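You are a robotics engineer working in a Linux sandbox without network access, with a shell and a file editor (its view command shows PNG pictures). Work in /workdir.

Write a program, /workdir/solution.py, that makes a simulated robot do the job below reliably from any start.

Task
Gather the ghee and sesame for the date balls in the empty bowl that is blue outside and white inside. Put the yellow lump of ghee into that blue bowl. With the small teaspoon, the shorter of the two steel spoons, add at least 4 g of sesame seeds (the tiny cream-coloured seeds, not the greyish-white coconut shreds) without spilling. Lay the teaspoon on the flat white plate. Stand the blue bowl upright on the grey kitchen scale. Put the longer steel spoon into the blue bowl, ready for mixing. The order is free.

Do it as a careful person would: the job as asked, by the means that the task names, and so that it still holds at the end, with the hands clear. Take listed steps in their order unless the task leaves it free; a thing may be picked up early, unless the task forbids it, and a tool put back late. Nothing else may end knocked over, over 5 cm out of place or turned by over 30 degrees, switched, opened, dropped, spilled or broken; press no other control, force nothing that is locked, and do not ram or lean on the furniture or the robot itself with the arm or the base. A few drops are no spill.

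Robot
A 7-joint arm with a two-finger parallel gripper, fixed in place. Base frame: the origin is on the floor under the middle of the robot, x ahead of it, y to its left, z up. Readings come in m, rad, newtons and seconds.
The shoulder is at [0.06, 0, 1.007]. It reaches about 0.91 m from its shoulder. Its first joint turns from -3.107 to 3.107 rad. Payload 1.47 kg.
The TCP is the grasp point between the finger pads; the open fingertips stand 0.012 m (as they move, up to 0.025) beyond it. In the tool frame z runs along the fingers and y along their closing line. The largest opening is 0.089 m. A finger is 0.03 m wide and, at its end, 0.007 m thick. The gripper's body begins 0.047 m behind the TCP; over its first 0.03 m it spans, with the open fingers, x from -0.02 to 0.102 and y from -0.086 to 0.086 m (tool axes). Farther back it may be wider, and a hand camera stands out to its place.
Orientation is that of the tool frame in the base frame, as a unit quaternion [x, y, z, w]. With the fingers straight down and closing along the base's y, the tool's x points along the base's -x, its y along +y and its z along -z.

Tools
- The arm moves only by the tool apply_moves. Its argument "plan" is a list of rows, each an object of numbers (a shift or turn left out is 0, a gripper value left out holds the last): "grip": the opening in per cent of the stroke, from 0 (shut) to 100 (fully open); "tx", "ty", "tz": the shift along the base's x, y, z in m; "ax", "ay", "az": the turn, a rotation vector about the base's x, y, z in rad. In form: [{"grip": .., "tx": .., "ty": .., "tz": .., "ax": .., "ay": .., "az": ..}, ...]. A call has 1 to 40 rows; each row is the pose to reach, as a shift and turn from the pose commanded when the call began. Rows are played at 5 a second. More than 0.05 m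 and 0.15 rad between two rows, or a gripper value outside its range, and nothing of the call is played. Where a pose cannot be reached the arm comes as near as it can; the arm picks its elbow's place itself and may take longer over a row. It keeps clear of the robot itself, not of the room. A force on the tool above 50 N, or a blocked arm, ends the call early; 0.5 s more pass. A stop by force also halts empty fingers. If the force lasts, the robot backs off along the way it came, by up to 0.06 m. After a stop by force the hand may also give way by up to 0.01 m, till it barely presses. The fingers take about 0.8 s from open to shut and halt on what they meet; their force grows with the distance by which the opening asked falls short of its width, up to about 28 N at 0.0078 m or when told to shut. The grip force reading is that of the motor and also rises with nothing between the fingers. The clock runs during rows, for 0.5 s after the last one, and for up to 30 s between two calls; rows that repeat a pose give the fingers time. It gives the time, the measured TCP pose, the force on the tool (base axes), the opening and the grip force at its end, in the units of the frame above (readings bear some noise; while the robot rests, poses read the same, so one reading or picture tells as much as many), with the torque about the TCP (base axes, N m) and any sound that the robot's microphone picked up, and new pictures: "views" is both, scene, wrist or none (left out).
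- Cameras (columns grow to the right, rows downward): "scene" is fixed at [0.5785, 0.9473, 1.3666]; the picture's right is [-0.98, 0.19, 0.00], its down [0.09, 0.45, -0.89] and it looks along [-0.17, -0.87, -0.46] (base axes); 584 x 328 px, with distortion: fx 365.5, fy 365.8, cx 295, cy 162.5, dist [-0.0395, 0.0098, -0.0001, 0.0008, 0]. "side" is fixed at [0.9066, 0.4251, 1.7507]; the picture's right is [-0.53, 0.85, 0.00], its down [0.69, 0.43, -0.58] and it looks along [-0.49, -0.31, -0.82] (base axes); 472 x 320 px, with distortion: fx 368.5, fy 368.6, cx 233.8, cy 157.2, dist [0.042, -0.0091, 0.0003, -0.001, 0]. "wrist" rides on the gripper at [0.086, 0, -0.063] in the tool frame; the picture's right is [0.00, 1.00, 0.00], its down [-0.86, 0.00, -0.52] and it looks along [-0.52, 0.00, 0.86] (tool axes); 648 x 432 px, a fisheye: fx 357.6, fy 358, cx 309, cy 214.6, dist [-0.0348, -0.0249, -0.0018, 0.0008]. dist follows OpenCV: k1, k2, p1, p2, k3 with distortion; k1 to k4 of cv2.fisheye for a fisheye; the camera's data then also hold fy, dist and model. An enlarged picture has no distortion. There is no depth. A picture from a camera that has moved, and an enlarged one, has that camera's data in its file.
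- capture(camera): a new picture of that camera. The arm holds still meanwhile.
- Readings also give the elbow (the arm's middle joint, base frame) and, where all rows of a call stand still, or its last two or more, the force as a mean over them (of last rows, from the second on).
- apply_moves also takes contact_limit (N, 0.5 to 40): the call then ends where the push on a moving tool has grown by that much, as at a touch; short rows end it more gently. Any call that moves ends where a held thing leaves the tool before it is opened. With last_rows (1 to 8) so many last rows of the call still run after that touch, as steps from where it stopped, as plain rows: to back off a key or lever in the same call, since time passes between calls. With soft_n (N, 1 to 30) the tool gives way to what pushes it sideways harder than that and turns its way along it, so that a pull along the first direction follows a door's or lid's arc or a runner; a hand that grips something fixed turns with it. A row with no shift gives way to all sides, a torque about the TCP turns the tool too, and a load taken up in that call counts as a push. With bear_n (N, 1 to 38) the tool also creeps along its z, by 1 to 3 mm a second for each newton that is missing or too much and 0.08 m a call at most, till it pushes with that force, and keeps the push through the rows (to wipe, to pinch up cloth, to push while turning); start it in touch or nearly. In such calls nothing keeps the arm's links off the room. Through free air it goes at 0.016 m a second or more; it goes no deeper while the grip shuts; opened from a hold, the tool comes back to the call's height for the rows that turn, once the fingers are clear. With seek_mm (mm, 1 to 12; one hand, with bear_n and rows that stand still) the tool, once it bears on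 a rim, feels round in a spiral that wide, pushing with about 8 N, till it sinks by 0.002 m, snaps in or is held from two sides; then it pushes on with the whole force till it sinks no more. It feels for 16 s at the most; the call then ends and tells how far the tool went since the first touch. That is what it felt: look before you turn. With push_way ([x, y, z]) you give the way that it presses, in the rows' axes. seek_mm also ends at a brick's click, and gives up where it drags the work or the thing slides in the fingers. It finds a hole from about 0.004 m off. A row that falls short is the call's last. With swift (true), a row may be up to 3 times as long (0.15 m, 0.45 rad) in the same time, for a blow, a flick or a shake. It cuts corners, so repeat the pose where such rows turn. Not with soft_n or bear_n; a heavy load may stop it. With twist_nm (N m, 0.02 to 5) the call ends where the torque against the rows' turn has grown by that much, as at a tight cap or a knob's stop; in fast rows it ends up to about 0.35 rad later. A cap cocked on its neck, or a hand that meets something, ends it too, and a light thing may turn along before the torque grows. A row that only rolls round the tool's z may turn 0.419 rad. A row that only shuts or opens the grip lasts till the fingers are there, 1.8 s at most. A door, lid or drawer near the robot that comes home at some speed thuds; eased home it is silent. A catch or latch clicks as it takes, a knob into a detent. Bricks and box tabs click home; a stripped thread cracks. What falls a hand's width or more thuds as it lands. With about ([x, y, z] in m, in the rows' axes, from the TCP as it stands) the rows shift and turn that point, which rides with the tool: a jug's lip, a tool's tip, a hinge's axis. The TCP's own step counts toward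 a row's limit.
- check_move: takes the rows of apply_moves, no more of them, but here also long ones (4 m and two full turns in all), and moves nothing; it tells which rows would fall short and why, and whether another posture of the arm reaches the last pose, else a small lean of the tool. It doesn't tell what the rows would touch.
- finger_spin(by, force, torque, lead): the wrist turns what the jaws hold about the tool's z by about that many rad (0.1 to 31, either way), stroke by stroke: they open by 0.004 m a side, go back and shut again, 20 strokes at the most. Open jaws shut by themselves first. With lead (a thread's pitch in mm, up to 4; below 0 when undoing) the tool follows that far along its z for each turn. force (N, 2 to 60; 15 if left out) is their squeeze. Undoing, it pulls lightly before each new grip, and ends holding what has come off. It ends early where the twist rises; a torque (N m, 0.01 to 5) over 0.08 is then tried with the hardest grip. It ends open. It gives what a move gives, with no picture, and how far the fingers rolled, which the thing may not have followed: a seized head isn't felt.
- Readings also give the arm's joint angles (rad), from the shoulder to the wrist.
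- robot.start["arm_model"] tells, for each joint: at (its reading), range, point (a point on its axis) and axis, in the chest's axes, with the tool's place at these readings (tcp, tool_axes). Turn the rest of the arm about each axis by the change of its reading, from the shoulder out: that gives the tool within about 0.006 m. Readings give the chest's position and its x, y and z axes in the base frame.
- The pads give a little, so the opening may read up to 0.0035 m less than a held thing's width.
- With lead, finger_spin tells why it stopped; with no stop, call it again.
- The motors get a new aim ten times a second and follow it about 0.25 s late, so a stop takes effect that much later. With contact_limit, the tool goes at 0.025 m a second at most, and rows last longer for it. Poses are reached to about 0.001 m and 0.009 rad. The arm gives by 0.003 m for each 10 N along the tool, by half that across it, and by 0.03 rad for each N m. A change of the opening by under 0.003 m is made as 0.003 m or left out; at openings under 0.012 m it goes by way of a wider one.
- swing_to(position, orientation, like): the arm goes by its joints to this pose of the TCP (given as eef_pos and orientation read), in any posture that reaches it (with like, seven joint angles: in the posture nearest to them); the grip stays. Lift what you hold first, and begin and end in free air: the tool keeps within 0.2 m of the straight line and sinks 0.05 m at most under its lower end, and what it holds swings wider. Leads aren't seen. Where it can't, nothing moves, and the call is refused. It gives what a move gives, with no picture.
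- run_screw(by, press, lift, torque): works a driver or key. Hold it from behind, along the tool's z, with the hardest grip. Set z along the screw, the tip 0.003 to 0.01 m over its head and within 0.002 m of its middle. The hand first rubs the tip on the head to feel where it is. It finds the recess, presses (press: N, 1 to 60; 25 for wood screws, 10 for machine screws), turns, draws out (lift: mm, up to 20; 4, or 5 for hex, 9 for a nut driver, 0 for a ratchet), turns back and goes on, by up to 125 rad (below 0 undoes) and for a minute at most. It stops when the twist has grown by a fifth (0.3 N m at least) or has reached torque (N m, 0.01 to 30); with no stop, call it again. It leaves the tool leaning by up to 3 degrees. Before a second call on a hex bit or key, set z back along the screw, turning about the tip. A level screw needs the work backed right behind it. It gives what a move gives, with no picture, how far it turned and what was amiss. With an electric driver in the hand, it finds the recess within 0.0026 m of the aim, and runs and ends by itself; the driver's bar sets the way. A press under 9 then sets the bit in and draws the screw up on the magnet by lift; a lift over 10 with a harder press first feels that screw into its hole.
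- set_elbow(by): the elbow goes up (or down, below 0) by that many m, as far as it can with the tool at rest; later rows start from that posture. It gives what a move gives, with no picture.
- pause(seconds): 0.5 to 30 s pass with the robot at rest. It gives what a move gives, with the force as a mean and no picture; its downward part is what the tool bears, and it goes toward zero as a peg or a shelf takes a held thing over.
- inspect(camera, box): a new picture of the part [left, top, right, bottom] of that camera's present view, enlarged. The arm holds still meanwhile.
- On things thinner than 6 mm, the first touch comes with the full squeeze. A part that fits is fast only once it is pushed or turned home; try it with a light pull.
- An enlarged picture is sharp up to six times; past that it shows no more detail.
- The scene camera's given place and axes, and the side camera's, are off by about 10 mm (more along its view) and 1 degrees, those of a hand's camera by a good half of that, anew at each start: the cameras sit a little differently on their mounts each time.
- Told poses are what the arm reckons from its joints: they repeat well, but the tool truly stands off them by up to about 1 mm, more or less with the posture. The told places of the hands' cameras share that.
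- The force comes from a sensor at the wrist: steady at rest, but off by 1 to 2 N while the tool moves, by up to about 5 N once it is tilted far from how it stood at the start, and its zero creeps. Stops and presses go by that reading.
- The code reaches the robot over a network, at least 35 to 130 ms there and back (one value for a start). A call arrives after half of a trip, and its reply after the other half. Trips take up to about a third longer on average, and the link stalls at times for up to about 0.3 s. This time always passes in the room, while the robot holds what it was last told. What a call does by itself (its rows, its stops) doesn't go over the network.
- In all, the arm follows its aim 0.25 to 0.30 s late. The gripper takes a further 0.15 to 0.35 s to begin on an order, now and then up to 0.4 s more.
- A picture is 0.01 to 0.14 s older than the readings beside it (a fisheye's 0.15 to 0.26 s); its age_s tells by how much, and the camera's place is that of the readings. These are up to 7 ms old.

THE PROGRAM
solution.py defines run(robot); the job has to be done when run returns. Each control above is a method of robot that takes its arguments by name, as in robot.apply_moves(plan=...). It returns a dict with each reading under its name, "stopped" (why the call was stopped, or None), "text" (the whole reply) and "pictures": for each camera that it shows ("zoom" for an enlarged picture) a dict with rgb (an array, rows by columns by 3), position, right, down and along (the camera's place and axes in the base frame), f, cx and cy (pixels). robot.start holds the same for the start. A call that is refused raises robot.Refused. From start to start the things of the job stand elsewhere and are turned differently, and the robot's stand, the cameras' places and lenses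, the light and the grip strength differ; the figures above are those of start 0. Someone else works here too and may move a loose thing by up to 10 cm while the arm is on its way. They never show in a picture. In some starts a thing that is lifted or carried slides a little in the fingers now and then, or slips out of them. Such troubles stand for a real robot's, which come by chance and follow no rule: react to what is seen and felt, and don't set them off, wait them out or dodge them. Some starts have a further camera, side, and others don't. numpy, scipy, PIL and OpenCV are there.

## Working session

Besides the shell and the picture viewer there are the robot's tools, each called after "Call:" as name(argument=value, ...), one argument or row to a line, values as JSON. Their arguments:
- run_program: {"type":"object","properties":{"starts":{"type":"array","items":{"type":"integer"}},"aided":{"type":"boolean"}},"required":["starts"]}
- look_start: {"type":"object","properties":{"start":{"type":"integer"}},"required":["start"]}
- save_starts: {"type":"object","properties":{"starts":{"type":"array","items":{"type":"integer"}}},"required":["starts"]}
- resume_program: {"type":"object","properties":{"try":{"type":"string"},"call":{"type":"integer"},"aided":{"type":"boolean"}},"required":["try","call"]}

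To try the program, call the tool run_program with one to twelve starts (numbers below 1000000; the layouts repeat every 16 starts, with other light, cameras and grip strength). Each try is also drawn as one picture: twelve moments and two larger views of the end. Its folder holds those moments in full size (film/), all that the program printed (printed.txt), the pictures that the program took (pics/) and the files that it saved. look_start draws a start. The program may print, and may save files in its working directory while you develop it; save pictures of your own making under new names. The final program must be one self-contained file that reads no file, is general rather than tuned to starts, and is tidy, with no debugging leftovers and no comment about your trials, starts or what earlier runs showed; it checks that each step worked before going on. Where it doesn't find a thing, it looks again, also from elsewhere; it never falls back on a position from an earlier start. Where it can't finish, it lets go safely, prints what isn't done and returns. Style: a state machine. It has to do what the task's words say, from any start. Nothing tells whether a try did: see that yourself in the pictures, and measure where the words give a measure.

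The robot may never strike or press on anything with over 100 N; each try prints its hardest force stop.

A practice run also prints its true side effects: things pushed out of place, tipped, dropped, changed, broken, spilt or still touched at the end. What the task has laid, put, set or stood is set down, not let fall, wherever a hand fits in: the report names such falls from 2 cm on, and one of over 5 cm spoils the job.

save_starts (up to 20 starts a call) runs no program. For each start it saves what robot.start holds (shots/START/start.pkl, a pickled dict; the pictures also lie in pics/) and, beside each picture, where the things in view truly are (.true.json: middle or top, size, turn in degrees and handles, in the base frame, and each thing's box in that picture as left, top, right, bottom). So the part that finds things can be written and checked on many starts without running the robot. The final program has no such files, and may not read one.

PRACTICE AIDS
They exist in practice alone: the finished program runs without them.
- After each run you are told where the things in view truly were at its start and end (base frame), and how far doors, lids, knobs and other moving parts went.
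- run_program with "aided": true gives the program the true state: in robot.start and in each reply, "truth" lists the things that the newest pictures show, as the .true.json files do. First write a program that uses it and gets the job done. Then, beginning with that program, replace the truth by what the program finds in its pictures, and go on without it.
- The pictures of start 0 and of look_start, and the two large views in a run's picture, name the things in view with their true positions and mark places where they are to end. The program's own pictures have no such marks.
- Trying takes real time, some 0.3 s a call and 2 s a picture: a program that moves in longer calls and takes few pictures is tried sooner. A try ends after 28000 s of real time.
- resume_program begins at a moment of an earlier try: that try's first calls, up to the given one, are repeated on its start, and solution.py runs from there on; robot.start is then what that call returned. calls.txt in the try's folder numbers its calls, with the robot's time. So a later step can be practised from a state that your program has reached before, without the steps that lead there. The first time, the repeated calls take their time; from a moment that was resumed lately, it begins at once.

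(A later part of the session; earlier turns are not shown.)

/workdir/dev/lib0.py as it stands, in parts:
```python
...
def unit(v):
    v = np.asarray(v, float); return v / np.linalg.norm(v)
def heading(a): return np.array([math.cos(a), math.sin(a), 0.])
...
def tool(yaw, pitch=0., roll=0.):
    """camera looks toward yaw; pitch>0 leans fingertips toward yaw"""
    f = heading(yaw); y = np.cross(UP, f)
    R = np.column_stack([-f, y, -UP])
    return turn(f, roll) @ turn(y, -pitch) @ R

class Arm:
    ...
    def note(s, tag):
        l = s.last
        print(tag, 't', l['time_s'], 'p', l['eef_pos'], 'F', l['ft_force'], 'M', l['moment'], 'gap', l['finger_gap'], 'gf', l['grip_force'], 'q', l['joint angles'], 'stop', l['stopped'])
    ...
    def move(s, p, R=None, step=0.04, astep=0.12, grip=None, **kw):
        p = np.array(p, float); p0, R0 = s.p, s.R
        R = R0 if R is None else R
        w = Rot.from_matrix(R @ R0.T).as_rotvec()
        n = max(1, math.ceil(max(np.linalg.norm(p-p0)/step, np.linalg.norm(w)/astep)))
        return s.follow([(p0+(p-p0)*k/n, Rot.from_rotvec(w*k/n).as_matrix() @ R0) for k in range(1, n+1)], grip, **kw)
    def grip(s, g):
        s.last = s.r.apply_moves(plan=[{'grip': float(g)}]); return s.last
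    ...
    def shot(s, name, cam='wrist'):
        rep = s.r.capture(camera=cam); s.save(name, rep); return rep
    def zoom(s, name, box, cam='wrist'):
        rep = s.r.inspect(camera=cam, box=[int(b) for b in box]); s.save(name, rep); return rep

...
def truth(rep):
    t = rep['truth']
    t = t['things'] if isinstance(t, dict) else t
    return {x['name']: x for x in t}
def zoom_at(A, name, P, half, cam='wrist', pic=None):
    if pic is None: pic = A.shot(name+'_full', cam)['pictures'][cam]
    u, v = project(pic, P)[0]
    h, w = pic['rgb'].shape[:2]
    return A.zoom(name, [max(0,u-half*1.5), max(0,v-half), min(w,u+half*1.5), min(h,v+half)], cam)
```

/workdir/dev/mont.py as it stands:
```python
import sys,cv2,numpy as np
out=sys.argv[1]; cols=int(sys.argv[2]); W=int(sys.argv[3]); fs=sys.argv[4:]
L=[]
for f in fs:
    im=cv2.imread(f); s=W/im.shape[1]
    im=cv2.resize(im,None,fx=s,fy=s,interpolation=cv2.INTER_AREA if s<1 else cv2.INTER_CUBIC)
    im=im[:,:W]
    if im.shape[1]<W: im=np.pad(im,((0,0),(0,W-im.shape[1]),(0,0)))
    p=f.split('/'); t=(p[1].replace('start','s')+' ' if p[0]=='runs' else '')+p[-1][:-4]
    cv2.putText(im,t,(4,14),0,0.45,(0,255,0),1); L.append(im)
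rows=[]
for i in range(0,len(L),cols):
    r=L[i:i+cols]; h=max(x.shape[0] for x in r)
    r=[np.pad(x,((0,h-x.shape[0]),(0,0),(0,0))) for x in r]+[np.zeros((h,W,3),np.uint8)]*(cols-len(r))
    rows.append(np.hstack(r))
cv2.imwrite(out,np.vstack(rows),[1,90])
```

View /workdir/v/m.jpg

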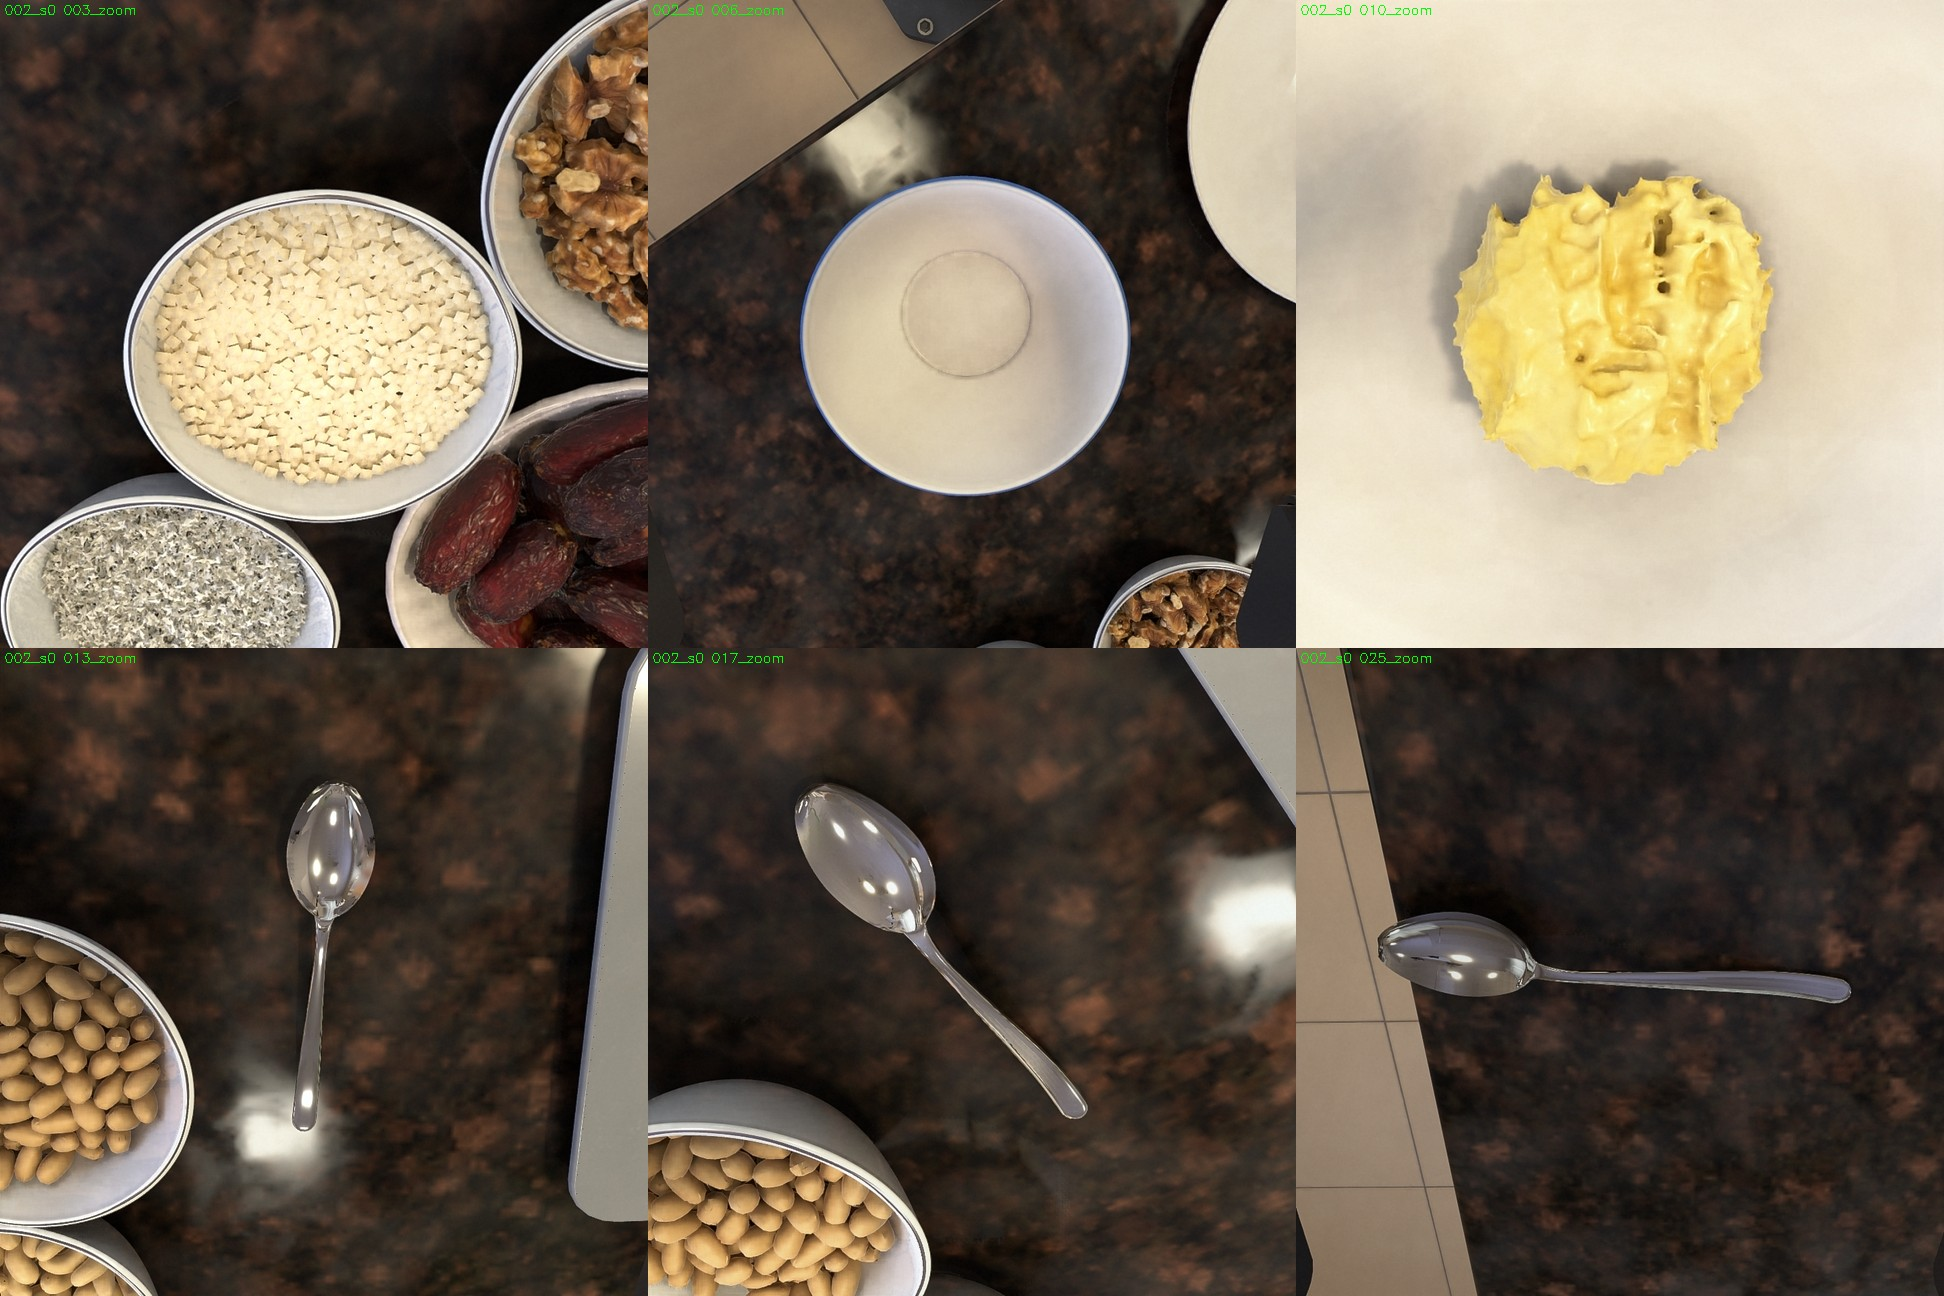

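View /workdir/v/m2.jpg

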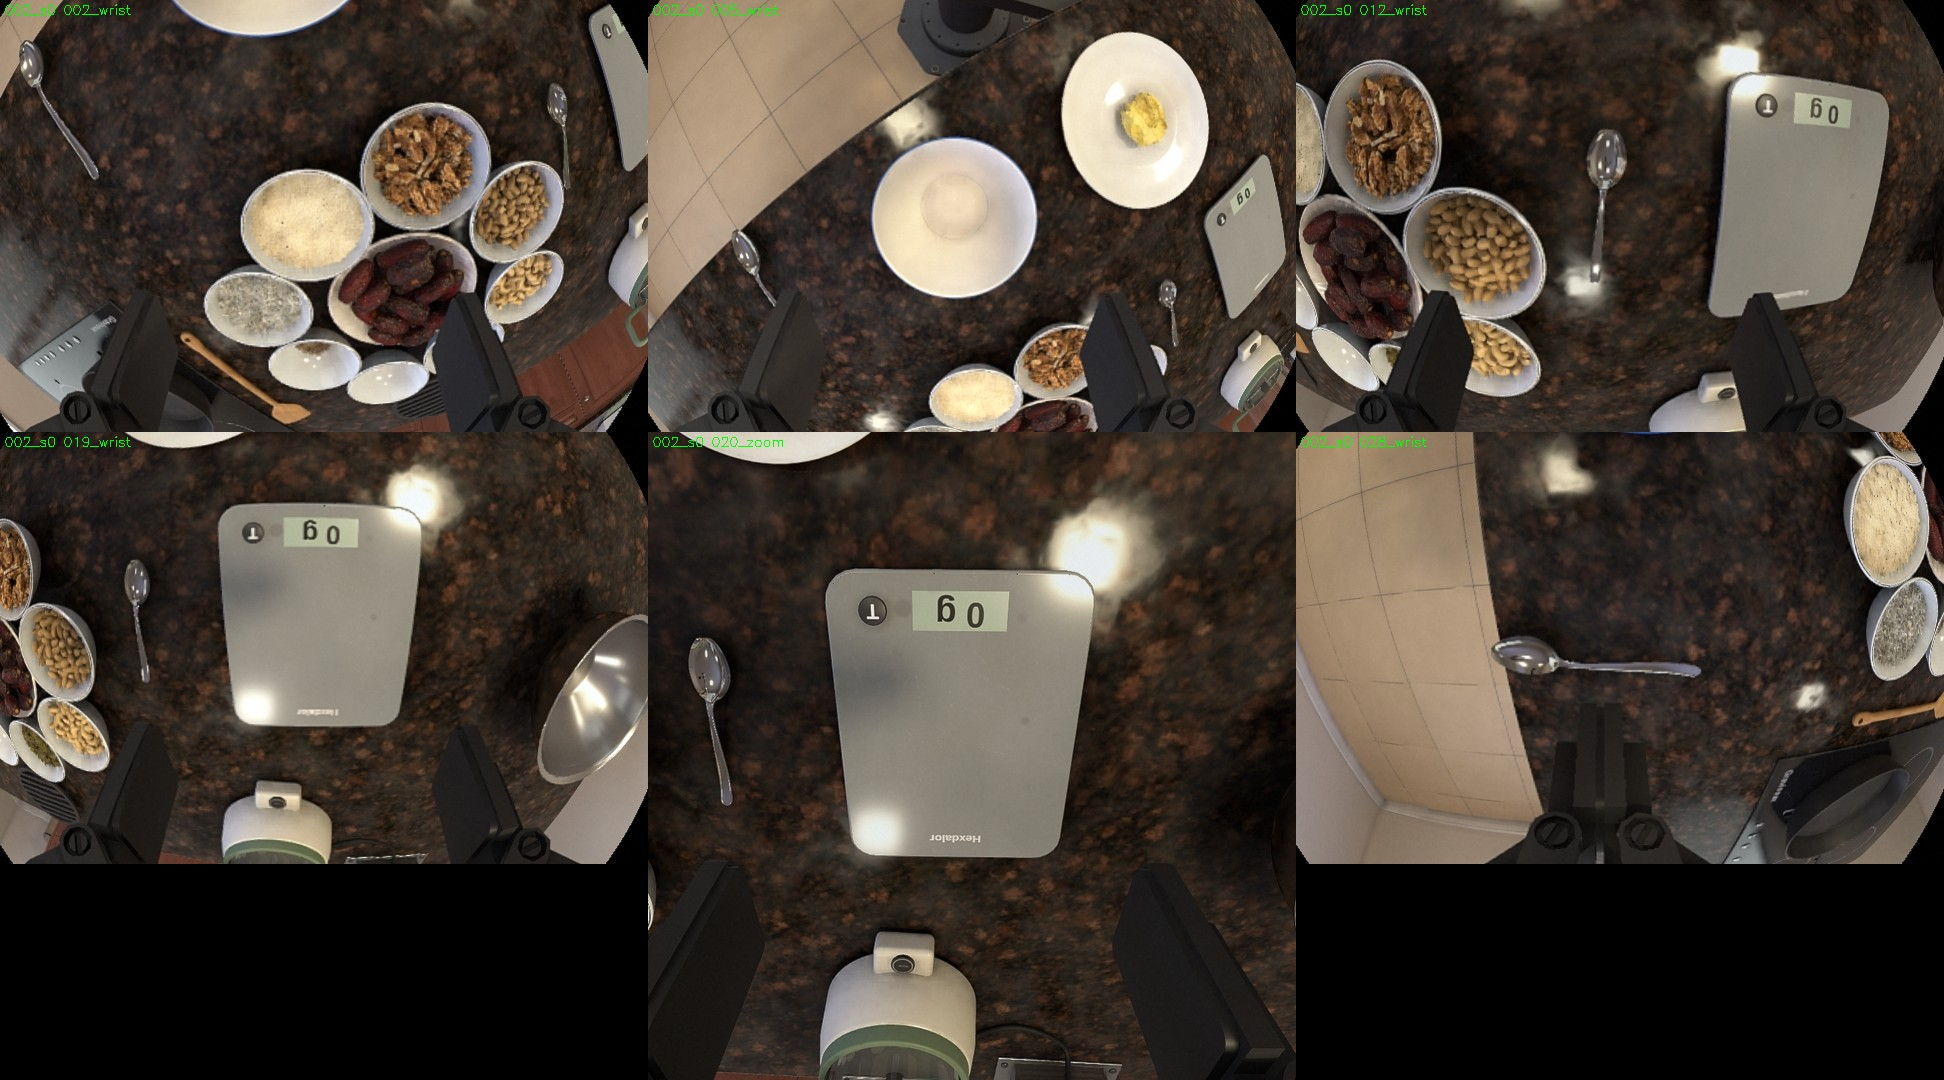

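```bash
cd /workdir/dev; cat >> lib0.py <<'E'

def rodrigues(w):
    return cv2.Rodrigues(np.asarray(w, float))[0]
def rotvec(R):
    return Rot.from_matrix(R).as_rotvec()
class Kin:
    def __init__(s, start):
        m = start['arm_model']
        C = np.array(start['chest axes'], float).T; o = np.array(start['chest position'], float)
        s.at = np.array(m['at']); s.lo, s.hi = np.array(m['range']).T
        s.point = np.array(m['point']) @ C.T + o
        s.axis = np.array([unit(a) for a in np.array(m['axis']) @ C.T])
        s.tcp = C @ np.array(m['tcp']) + o
        s.R = Rot.from_matrix(C @ np.array(m['tool_axes']).T).as_matrix()
    def fk(s, q):
        R, t = np.eye(3), np.zeros(3); P = np.empty((7, 3)); A = np.empty((7, 3))
        for i in range(7):
            P[i] = R @ s.point[i] + t; A[i] = R @ s.axis[i]
            R = R @ rodrigues(s.axis[i] * (q[i] - s.at[i])); t = P[i] - R @ s.point[i]
        p = R @ s.tcp + t
        return p, R @ s.R, np.vstack([np.cross(A, p - P).T, A.T]), P
    def ik(s, p, R, q, rest=None, n=60, margin=0.05):
        q = np.array(q, float); W = np.array([1, 1, 1, .3, .3, .3])
        for i in range(n):
            pp, RR, J, P = s.fk(q)
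            e = np.r_[p - pp, rotvec(R @ RR.T)] * W; J = J * W[:, None]
            Ji = J.T @ np.linalg.inv(J @ J.T + 2e-4 * np.eye(6))
            d = Ji @ e
            if rest is not None and i < n - 12:
                d += (np.eye(7) - Ji @ J) @ (0.15 * (rest - q) * np.array([0,0,1,0,.3,0,0]))
            elif np.linalg.norm(e) < 2e-4: break
            d *= min(1, 0.3 / (np.abs(d).max() + 1e-9))
            q = np.clip(q + d, s.lo + margin, s.hi - margin)
        return q, float(np.linalg.norm(e))
E
cat > /tmp/a.py <<'E'
exec(open('/workdir/dev/lib0.py').read())
import time
np.set_printoptions(precision=3,suppress=True,linewidth=150)
s=pickle.load(open('/workdir/shots/0/start.pkl','rb')); K=Kin(s)
for q in ([0,0,0,1.2,0,1.2,0],[0,0.5,0,1.7,0,1.2,0],[0,0.5,0,1.7,0,1.2,1],[-2.595, -1.398, 0.737, 1.353, 1.539, 2.419, 3.061]):
    p,R,J,P=K.fk(np.array(q)); print(q,p,R[:,0],R[:,2],P[3],P[4])
for z in (0.92,1.0,1.1,1.2):
  for pitch in (-0.52,-0.35,-0.17,0,0.17,0.35,0.52,0.7):
    q=np.array([0,0.5,0,1.7,0,1.2,0.]);r=0.4
    while True:
        q2,e=K.ik(np.array([0.06+r,0,z]),tool(0,pitch),q,n=200)
        if e>5e-4:break
        q=q2;r+=0.005
    print(z,pitch,round(r-0.005,3),q)
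E
time python3 /tmp/a.py
```

```text
[0, 0, 0, 1.2, 0, 1.2, 0] [0.626 0.    1.366] [0.737 0.    0.675] [ 0.675  0.    -0.737] [ 0.113 -0.     1.3  ] [0.404 0.    1.496]
[0, 0.5, 0, 1.7, 0, 1.2, 0] [0.579 0.    0.842] [ 0.967  0.    -0.255] [-0.255 -0.    -0.967] [0.247 0.    1.239] [0.569 0.    1.1  ]
[0, 0.5, 0, 1.7, 0, 1.2, 1] [0.58  0.    0.842] [ 0.523 -0.841 -0.138] [-0.255 -0.    -0.967] [0.247 0.    1.239] [0.569 0.    1.1  ]
[-2.595, -1.398, 0.737, 1.353, 1.539, 2.419, 3.061] [ 0.566 -0.071  1.106] [-0.681  0.732  0.002] [-0.009 -0.006 -1.   ] [0.319 0.116 1.096] [ 0.522 -0.01   1.353]
0.92 -0.52 0.57 [-0.137  1.145  0.612  0.449 -0.483  2.136 -3.004]
0.92 -0.35 0.395 [0.  0.5 0.  1.7 0.  1.2 0. ]
0.92 -0.17 0.395 [0.  0.5 0.  1.7 0.  1.2 0. ]
0.92 0 0.395 [0.  0.5 0.  1.7 0.  1.2 0. ]
0.92 0.17 0.745 [ 2.922 -1.135 -2.384  0.594 -0.703  1.385 -2.963]
0.92 0.35 0.79 [ 2.938 -1.175 -2.422  0.577 -0.716  1.17  -2.962]
0.92 0.52 0.83 [ 2.99  -1.264 -2.47   0.465 -0.714  0.991 -2.984]
0.92 0.7 0.52 [ 0.673 -0.017 -0.749  2.552 -0.39  -0.104 -2.819]
1.0 -0.52 0.54 [-0.206  0.949  0.65   0.595 -0.431  2.204 -2.965]
1.0 -0.35 0.395 [0.  0.5 0.  1.7 0.  1.2 0. ]
1.0 -0.17 0.395 [0.  0.5 0.  1.7 0.  1.2 0. ]
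1.0 0 0.675 [ 2.899 -1.003 -2.284  0.572 -0.701  1.724 -2.957]
1.0 0.17 0.725 [ 2.973 -1.079 -2.337  0.435 -0.724  1.574 -2.999]
1.0 0.35 0.77 [ 2.92  -1.062 -2.35   0.567 -0.734  1.308 -2.964]
1.0 0.52 0.81 [ 2.917 -1.088 -2.389  0.599 -0.747  1.077 -2.947]
1.0 0.7 0.85 [ 2.966 -1.179 -2.448  0.507 -0.75   0.868 -2.957]
1.1 -0.52 0.49 [-0.212  0.794  0.658  0.553 -0.38   2.389 -2.958]
1.1 -0.35 0.395 [0.  0.5 0.  1.7 0.  1.2 0. ]
1.1 -0.17 0.395 [0.  0.5 0.  1.7 0.  1.2 0. ]
1.1 0 0.625 [ 2.863 -0.85  -2.188  0.557 -0.706  1.908 -2.945]
1.1 0.17 0.675 [ 2.867 -0.869 -2.213  0.57  -0.728  1.704 -2.953]
1.1 0.35 0.73 [ 2.92  -0.934 -2.267  0.499 -0.755  1.505 -2.977]
1.1 0.52 0.775 [ 2.899 -0.952 -2.297  0.564 -0.763  1.261 -2.958]
1.1 0.7 0.82 [ 2.931 -1.019 -2.356  0.53  -0.775  1.028 -2.957]
1.2 -0.52 0.415 [-0.145  0.632  0.465  0.443 -0.233  2.614 -3.004]
1.2 -0.35 0.45 [-0.273  0.591  0.734  0.552 -0.368  2.427 -2.952]
1.2 -0.17 0.395 [0.  0.5 0.  1.7 0.  1.2 0. ]
1.2 0 0.395 [0.  0.5 0.  1.7 0.  1.2 0. ]
1.2 0.17 0.605 [ 2.832 -0.708 -2.117  0.529 -0.726  1.911 -2.951]
1.2 0.35 0.665 [ 2.859 -0.755 -2.159  0.519 -0.757  1.686 -2.964]
1.2 0.52 0.72 [ 2.898 -0.817 -2.212  0.488 -0.78   1.47  -2.976]
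1.2 0.7 0.77 [ 2.875 -0.847 -2.25   0.563 -0.787  1.196 -2.952]
real	0m5.403s
user	0m5.458s
sys	0m0.059s
```

```bash
cd /workdir/dev; cat >> lib0.py <<'E'

def rays(pic, uv):
    uv = np.atleast_2d(np.asarray(uv, float)); f = pic['f']
    a, b = (uv[:, 0]-pic['cx'])/f, (uv[:, 1]-pic['cy'])/pic.get('fy', f)
    k = pic.get('dist')
    if pic.get('model') == 'fisheye':
        d = np.hypot(a, b) + 1e-12; t = d.copy()
        for _ in range(12):
            t2 = t*t; t = d/(1+t2*(k[0]+t2*(k[1]+t2*(k[2]+t2*k[3]))))
        v = np.column_stack([a/d*np.sin(t), b/d*np.sin(t), np.cos(t)])
    else:
        if k is not None:
            a, b = cv2.undistortPoints(np.column_stack([a, b])[:, None], np.eye(3), np.asarray(k))[:, 0].T
        v = np.column_stack([a, b, np.ones_like(a)])
    return v @ np.array([pic['right'], pic['down'], pic['along']])
def onplane(pic, uv, z):
    v = rays(pic, uv); o = np.asarray(pic['position'])
    return o + v*((z-o[2])/v[:, 2])[:, None]
E
cat > /tmp/a.py <<'E'
exec(open('/workdir/dev/lib0.py').read())
np.set_printoptions(precision=4,suppress=True,linewidth=150)
from scipy.optimize import least_squares
def L(n): return pickle.load(open(f'/workdir/runs/002_start0/{n}.pkl','rb'))['pictures']['zoom']
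def circ(P):
    r=least_squares(lambda x:np.hypot(*(P[:,:2]-x[:2]).T)-x[2],[*P[:,:2].mean(0),.05]); return r.x
p=L('sesame')
rim=[(124,355),(521,355),(322,189),(322,521),(180,238),(470,240)]
print(circ(onplane(p,rim,0.949)))
seed=[(156,345),(490,350),(320,483),(200,437),(450,435),(260,472),(390,472)]
for z in (0.93,0.933,0.936,0.94): print(z,circ(onplane(p,seed,z)))
p=L('bowl')
print(circ(onplane(p,[(801-648,335),(1131-648,335),(966-648,175),(966-648,496)],0.968)))
for z in (0.9,0.905,0.91): print(z,circ(onplane(p,[(902-648,313),(1031-648,313),(966-648,250),(966-648,377)],z)))
p=L('tea')
print(onplane(p,[(335,782-648),(304,1131-648),(287,855-648),(375,855-648),(323,925-648),(314,940-648),(328,940-648),(294,1110-648),(317,1110-648),(302,1040-648),(322,1040-648)],0.908))
p=L('ghee')
print(onplane(p,[(1455-1296,310),(1772-1296,290),(1620-1296,180),(1610-1296,483)],0.92))
E
time python3 /tmp/a.py
```

```text
[0.6897 0.1413 0.0585]
0.93 [0.696  0.1427 0.0523]
0.933 [0.6941 0.1423 0.0517]
0.936 [0.6922 0.142  0.0511]
0.94 [0.6896 0.1415 0.0504]
[0.4621 0.0644 0.0755]
0.9 [0.4641 0.0645 0.0358]
0.905 [0.4629 0.0643 0.0353]
0.91 [0.4618 0.0641 0.0348]
[[0.4998 0.3501 0.908 ]
 [0.6021 0.4399 0.908 ]
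 [0.5278 0.3564 0.908 ]
 [0.5068 0.3766 0.908 ]
 [0.5365 0.3826 0.908 ]
 [0.5426 0.3845 0.908 ]
 [0.5391 0.3878 0.908 ]
 [0.5979 0.4301 0.908 ]
 [0.5915 0.4363 0.908 ]
 [0.5738 0.4101 0.908 ]
 [0.5685 0.4152 0.908 ]]
[[0.3388 0.2241 0.92  ]
 [0.2942 0.2622 0.92  ]
 [0.3001 0.228  0.92  ]
 [0.3419 0.2683 0.92  ]]
real	0m0.382s
user	0m0.481s
sys	0m0.069s
```

```bash
cd /workdir/dev; cat >> lib0.py <<'E'

def posture(K, p, R):
    az = math.atan2(p[1], p[0]-0.06)
    best = None
    for q7 in (-2, 0, 2):
        rest = np.array([az, 0.4, 0, 1.3, 0, 1.0, q7])
        q, e = K.ik(np.array(p), R, rest, rest)
        c = e*100 + abs(q[2]) + abs(q[4])
        if best is None or c < best[0]: best = (c, q, e)
    return best[1], best[2]
def swing(A, K, p, R):
    q, e = posture(K, p, R); print('posture', np.round(q, 2), e)
    A.last = A.r.swing_to(position=[float(x) for x in p], orientation=[float(x) for x in Rot.from_matrix(R).as_quat()], like=[float(x) for x in q])
    return A.last
def reach_of(gap): return 0.012 + math.sqrt(0.055**2 - (gap/2 - 0.009)**2) - 0.042
E
cat > e2.py <<'E'
def run(robot):
    A = Arm(robot); K = Kin(robot.start); T = truth(robot.start)
    t = T['teaspoon']; yaw = math.radians(t['yaw']); d = heading(yaw)
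    c = np.array(t['centre']); tip = c + 0.07*d
    beta = 0.40
    R = tool(yaw+math.pi, -beta)
    g = tip - 0.103*d; g[2] = 0.9
    # low corner on the counter
    corner = np.array([-0.015, 0, 0.025])
    def tcp(z):
        p = g - R @ np.array([-0.006, 0, 0.025]); p[2] = 0.9 + z - (R @ corner)[2]; return p
    r = swing(A, K, tcp(0.12), R); A.note('hover'); print(r['text'])
    A.grip(30); A.note('pre'); A.shot('hover')
    A.move(tcp(0.012), R); A.note('low'); A.shot('low')
    A.move(tcp(-0.008), R, step=0.002, contact_limit=3); A.note('touch'); print(A.last['text'], tcp(0))
    A.move(A.p + [0,0,0.0015], R); A.note('back')
    A.grip(0); A.note('shut'); A.shot('shut')
    print(A.p, A.R)
    A.move(A.p + [0,0,0.12], R, step=0.02); A.note('lift'); A.shot('lift')
    A.zoom('liftz', [159,0,459,300])
    # show sideways to the scene camera
    cam = robot.start['pictures']['scene']; s = np.array(T['sesame bowl']['centre'])
    p = np.array([0.56,0.2,1.1]); v = p - cam['position']; v[2]=0
    a = math.atan2(v[1], v[0]) - math.pi/2
    A.move(p, tool(a+math.pi, -beta), step=0.03); A.note('show')
    zoom_at(A, 'show', A.p + 0.03*heading(a), 36, 'scene', cam)
    print(truth(A.shot('show2')).get('teaspoon'))
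    A.move([0.56,0.2,1.0], tool(a+math.pi, -beta), step=0.03); A.note('show')
    zoom_at(A, 'show3', A.p + 0.03*heading(a), 36, 'scene', cam)
E
cat lib0.py e2.py > ../solution.py
```

```text
(no output)
```

Call:
run_program(
  starts=[4],
  aided=true,
)

```text
start 4: the program ran to its end; ended at 17 s after 17 calls; force stops 0; side effects: teaspoon was dropped, not set down; teaspoon was let fall 13 cm into its place; picture: runs/003_start4/film.png
truly, at the start (base frame, m): ghee lump middle [0.284, 0.354, 0.919]; cereal bowl middle [0.445, 0.154, 0.934], turned 151.0 degrees; teaspoon middle [0.493, 0.512, 0.907], turned 52.0 degrees; sesame bowl middle [0.653, 0.249, 0.925], turned -45.0 degrees; side plate middle [0.283, 0.354, 0.91], turned -45.0 degrees; kitchen scale pan top [0.39, 0.632, 0.918], turned -41.0 degrees; spoon middle [0.592, 0.017, 0.909], turned 148.0 degrees; walnut half middle [0.562, 0.307, 0.93], turned -54.0 degrees; walnut piece middle [0.582, 0.298, 0.927], turned -21.0 degrees; walnut half middle [0.561, 0.325, 0.933], turned -46.0 degrees; walnut piece middle [0.544, 0.338, 0.929], turned -42.0 degrees; walnut half middle [0.585, 0.316, 0.932], turned -54.0 degrees; walnut piece middle [0.539, 0.354, 0.932], turned -19.0 degrees; walnut piece middle [0.557, 0.353, 0.927], turned -20.0 degrees; walnut piece middle [0.611, 0.315, 0.935], turned -64.0 degrees; walnut bowl middle [0.576, 0.335, 0.925], turned -45.0 degrees
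truly, at the end (base frame, m): ghee lump middle [0.284, 0.354, 0.919]; cereal bowl middle [0.445, 0.154, 0.934], turned 151.0 degrees; teaspoon middle [0.582, 0.25, 0.944], turned -21.0 degrees; sesame bowl middle [0.653, 0.249, 0.925], turned -45.0 degrees; side plate middle [0.283, 0.354, 0.91], turned -45.0 degrees; kitchen scale pan top [0.39, 0.632, 0.918], turned -41.0 degrees; spoon middle [0.592, 0.017, 0.909], turned 148.0 degrees; walnut piece middle [0.582, 0.298, 0.927], turned -21.0 degrees; walnut half middle [0.562, 0.307, 0.93], turned -54.0 degrees; walnut piece middle [0.57, 0.301, 0.919], turned -30.0 degrees; walnut piece middle [0.593, 0.301, 0.926], turned -44.0 degrees; walnut piece middle [0.543, 0.311, 0.93], turned -34.0 degrees; walnut half middle [0.585, 0.316, 0.932], turned -54.0 degrees; walnut piece middle [0.599, 0.309, 0.929], turned -34.0 degrees; walnut piece middle [0.546, 0.316, 0.926], turned -42.0 degrees; walnut piece middle [0.611, 0.315, 0.935], turned -64.0 degrees
truly, parts that move: kitchen scale tare button slides from 0 (shut) to 2 (open) mm: -0 at the start, -0 to -0 on the way, -0 at the end
 0.0, 0.0], [0.0, 1.0, 0.0], [0.0, 0.0, 1.0]]
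pre t 4.9 p [0.4703, 0.4831, 1.0485] F [-0.1, 0.1, 0.2] M [-0.02, -0.01, 0.0] gap 0.0268 gf 0.0 q [0.888, 0.232, -0.028, 1.656, 0.028, 0.855, -0.061] stop None
low t 6.1 p [0.4704, 0.4825, 0.9419] F [-0.2, 0.1, 0.3] M [-0.04, -0.05, -0.03] gap 0.0268 gf 0.1 q [0.867, 0.316, -0.007, 1.857, 0.047, 0.567, -0.079] stop None
touch t 8.4 p [0.4694, 0.4822, 0.9293] F [-0.5, -0.4, 0.6] M [0.02, -0.03, 0.0] gap 0.0268 gf 0.0 q [0.873, 0.33, -0.01, 1.874, 0.035, 0.538, -0.07] stop stopped in row 8: the force on the tool changed by as much as was asked; the commanded pose now lies on the row's line, as far along as the tool got
time_s: 8.4
eef_pos: [0.4694, 0.4822, 0.9293]
orientation: [0.881, 0.43, 0.179, -0.086]
ft_force: [-0.5, -0.4, 0.6]
moment: [0.02, -0.03, 0.0]
finger_gap: 0.0268
grip_force: 0.0
joint angles: [0.873, 0.33, -0.01, 1.874, 0.035, 0.538, -0.07]
elbow: [0.1531, 0.1112, 1.2671]
joints allow a turn about the tool's z of: [3.665, -3.665]
chest position: [-0.0001, 0.0001, 1.007]
chest axes: [[1.0, 0.0, 0.0], [0.0, 1.0, 0.0], [0.0, 0.0, 1.0]]
stopped in row 8: the force on the tool changed by as much as was asked; the commanded pose now lies on the row's line, as far along as the tool got [0.4700918  0.48267883 0.9288678 ]
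back t 9.2 p [0.4696, 0.4823, 0.9301] F [-0.4, 0.3, 0.4] M [-0.05, -0.05, -0.02] gap 0.0268 gf 0.0 q [0.873, 0.328, -0.01, 1.874, 0.035, 0.539, -0.07] stop None
shut t 10.6 p [0.4696, 0.4824, 0.9302] F [-0.5, 0.3, 0.5] M [-0.05, -0.04, -0.02] gap 0.0084 gf 21.3 q [0.873, 0.328, -0.01, 1.874, 0.035, 0.539, -0.07] stop None
[0.4696 0.4824 0.9302] [[ 0.56577213  0.78794473  0.24299176]
 [ 0.72607775 -0.61573731  0.3060697 ]
 [ 0.3907851   0.0032652  -0.92047615]]
lift t 12.5 p [0.4696, 0.482, 1.0507] F [-0.3, 0.4, 0.3] M [-0.09, -0.01, -0.03] gap 0.0084 gf 21.7 q [0.857, 0.227, 0.003, 1.658, 0.031, 0.857, -0.061] stop None
show t 15.5 p [0.5596, 0.2004, 1.0998] F [-0.5, -0.1, -0.1] M [0.01, -0.07, -0.01] gap 0.0 gf 17.4 q [0.541, -0.08, -0.216, 1.876, 0.194, 0.993, -0.553] stop stopped in row 11: the held thing left the tool; the commanded pose is now the measured one
{'name': 'teaspoon', 'centre': [0.581, 0.242, 0.939], 'size': [0.14, 0.029, 0.014], 'yaw': 7.0, 'tilt': 39, 'foot_top_z': [0.9, 0.978], 'handles': [[0.563, 0.24, 0.932]]}
show t 16.9 p [0.56, 0.1995, 1.0001] F [-0.2, 0.3, 0.3] M [-0.05, -0.02, -0.01] gap 0.0 gf 18.0 q [0.536, -0.03, -0.206, 2.105, 0.26, 0.721, -0.635] stop None
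```

```bash
cd /workdir; head -20 runs/003_start4/printed.txt | cut -c1-250; cat runs/003_start4/calls.txt; python3 dev/mont.py v/m.jpg 3 648 $(ls runs/003_start4/pics/*.png | grep -v /000_)
```

```text
posture [ 0.86  0.23  0.    1.66  0.02  0.85 -0.06] 1.0648395304021083e-06
hover t 3.3 p [0.4703, 0.483, 1.0487] F [0.0, -0.1, 0.2] M [0.01, 0.01, 0.01] gap 0.0887 gf 0.1 q [0.887, 0.23, -0.028, 1.658, 0.028, 0.855, -0.061] stop None
time_s: 3.3
eef_pos: [0.4703, 0.483, 1.0487]
orientation: [0.881, 0.43, 0.179, -0.085]
ft_force: [0.0, -0.1, 0.2]
moment: [0.01, 0.01, 0.01]
finger_gap: 0.0887
grip_force: 0.1
joint angles: [0.887, 0.23, -0.028, 1.658, 0.028, 0.855, -0.061]
elbow: [0.1359, 0.0909, 1.2799]
chest position: [-0.0001, 0.0001, 1.007]
chest axes: [[1.0, 0.0, 0.0], [0.0, 1.0, 0.0], [0.0, 0.0, 1.0]]
pre t 4.9 p [0.4703, 0.4831, 1.0485] F [-0.1, 0.1, 0.2] M [-0.02, -0.01, 0.0] gap 0.0268 gf 0.0 q [0.888, 0.232, -0.028, 1.656, 0.028, 0.855, -0.061] stop None
low t 6.1 p [0.4704, 0.4825, 0.9419] F [-0.2, 0.1, 0.3] M [-0.04, -0.05, -0.03] gap 0.0268 gf 0.1 q [0.867, 0.316, -0.007, 1.857, 0.047, 0.567, -0.079] stop None
touch t 8.4 p [0.4694, 0.4822, 0.9293] F [-0.5, -0.4, 0.6] M [0.02, -0.03, 0.0] gap 0.0268 gf 0.0 q [0.873, 0.33, -0.01, 1.874, 0.035, 0.538, -0.07] stop stopped in row 8: the force on the tool changed by as much as was asked; the commanded pose now 
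time_s: 8.4
eef_pos: [0.4694, 0.4822, 0.9293]
orientation: [0.881, 0.43, 0.179, -0.086]
ft_force: [-0.5, -0.4, 0.6]
1 3.3 s swing_to
2 4.9 s apply_moves
3 5.0 s capture
4 6.1 s apply_moves
5 6.2 s capture
6 8.4 s apply_moves
7 9.2 s apply_moves
8 10.6 s apply_moves
9 10.6 s capture
10 12.5 s apply_moves
11 12.6 s capture
12 12.6 s inspect
13 15.5 s apply_moves
14 15.5 s inspect
15 15.6 s capture
16 16.9 s apply_moves
17 17.0 s inspect
```

View /workdir/v/m.jpg

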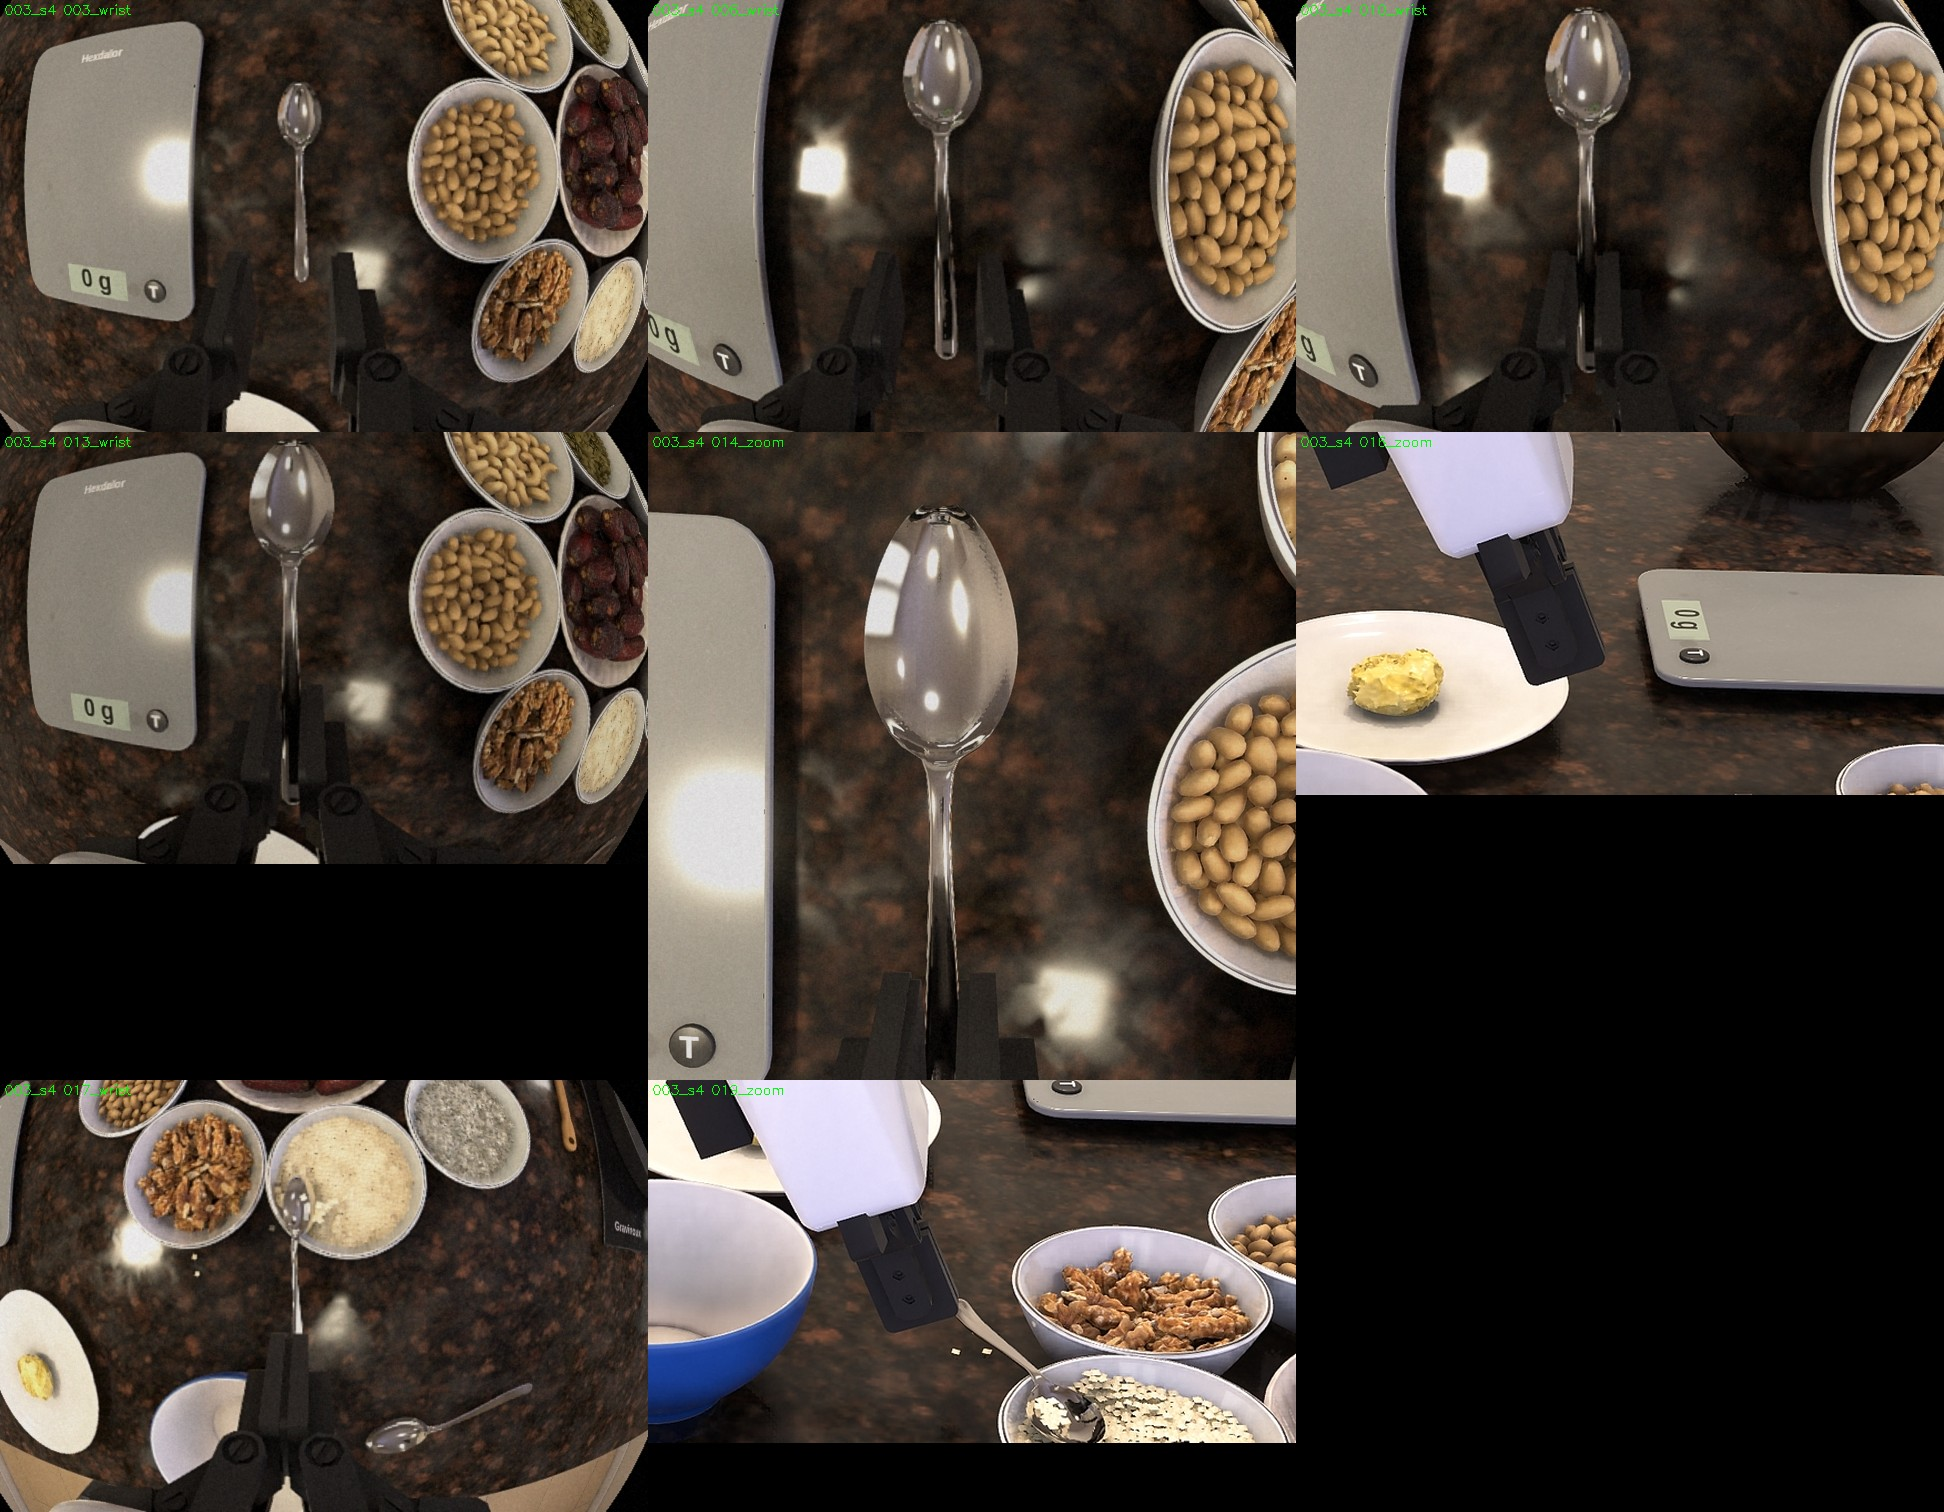

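```bash
cd /workdir/dev; cat > e2.py <<'E'
def run(robot):
    A = Arm(robot); K = Kin(robot.start); T = truth(robot.start)
    t = T['teaspoon']; yaw = math.radians(t['yaw']); d = heading(yaw)
    c = np.array(t['centre']); tip = c + 0.07*d
    beta = 0.40
    R = tool(yaw+math.pi, -beta)
    g = tip - 0.103*d; g[2] = 0.9
    corner = np.array([-0.015, 0, 0.025])
    def tcp(z):
        p = g - R @ np.array([-0.006, 0, 0.025]); p[2] = 0.9 + z - (R @ corner)[2]; return p
    r = swing(A, K, tcp(0.12), R)
    A.grip(30)
    A.move(tcp(0.012), R)
    A.move(tcp(-0.008), R, step=0.002, contact_limit=3); A.note('touch')
    A.move(A.p + [0,0,0.0015], R)
    A.grip(0); A.note('shut')
    def st(tag):
        r = robot.capture(camera='wrist'); t = truth(r).get('teaspoon')
        print(tag, A.last['time_s'], A.last['finger_gap'], A.last['grip_force'], A.last['stopped'], t and (np.round(A.R.T @ (np.array(t['centre'])-A.p), 4), t['tilt'], t['yaw']))
    st('shut')
    A.move(A.p + [0,0,0.12], R, step=0.02); st('lift')
    cam = robot.start['pictures']['scene']
    p = np.array([0.56,0.1,1.05]); v = p - cam['position']; v[2]=0
    a = math.atan2(v[1], v[0]) - math.pi/2
    p0 = A.p
    for k in range(1, 5):
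        A.move(p0+(p-p0)*k/4, tool(yaw+(a-yaw)*k/4+math.pi, -beta), step=0.03); st(k)
    zoom_at(A, 'show', A.p + 0.03*heading(a), 36, 'scene', cam)
    for k in range(3):
        A.move(A.p+[0,0.1*(-1)**k,0]); st('x')
    A.move(A.p+[0,-0.1,0], tool(a+math.pi, -beta, 0.0)); st('x')
    zoom_at(A, 'show', A.p + 0.03*heading(a), 36, 'scene', cam)
E
cat lib0.py e2.py > ../solution.py
```

```text
(no output)
```

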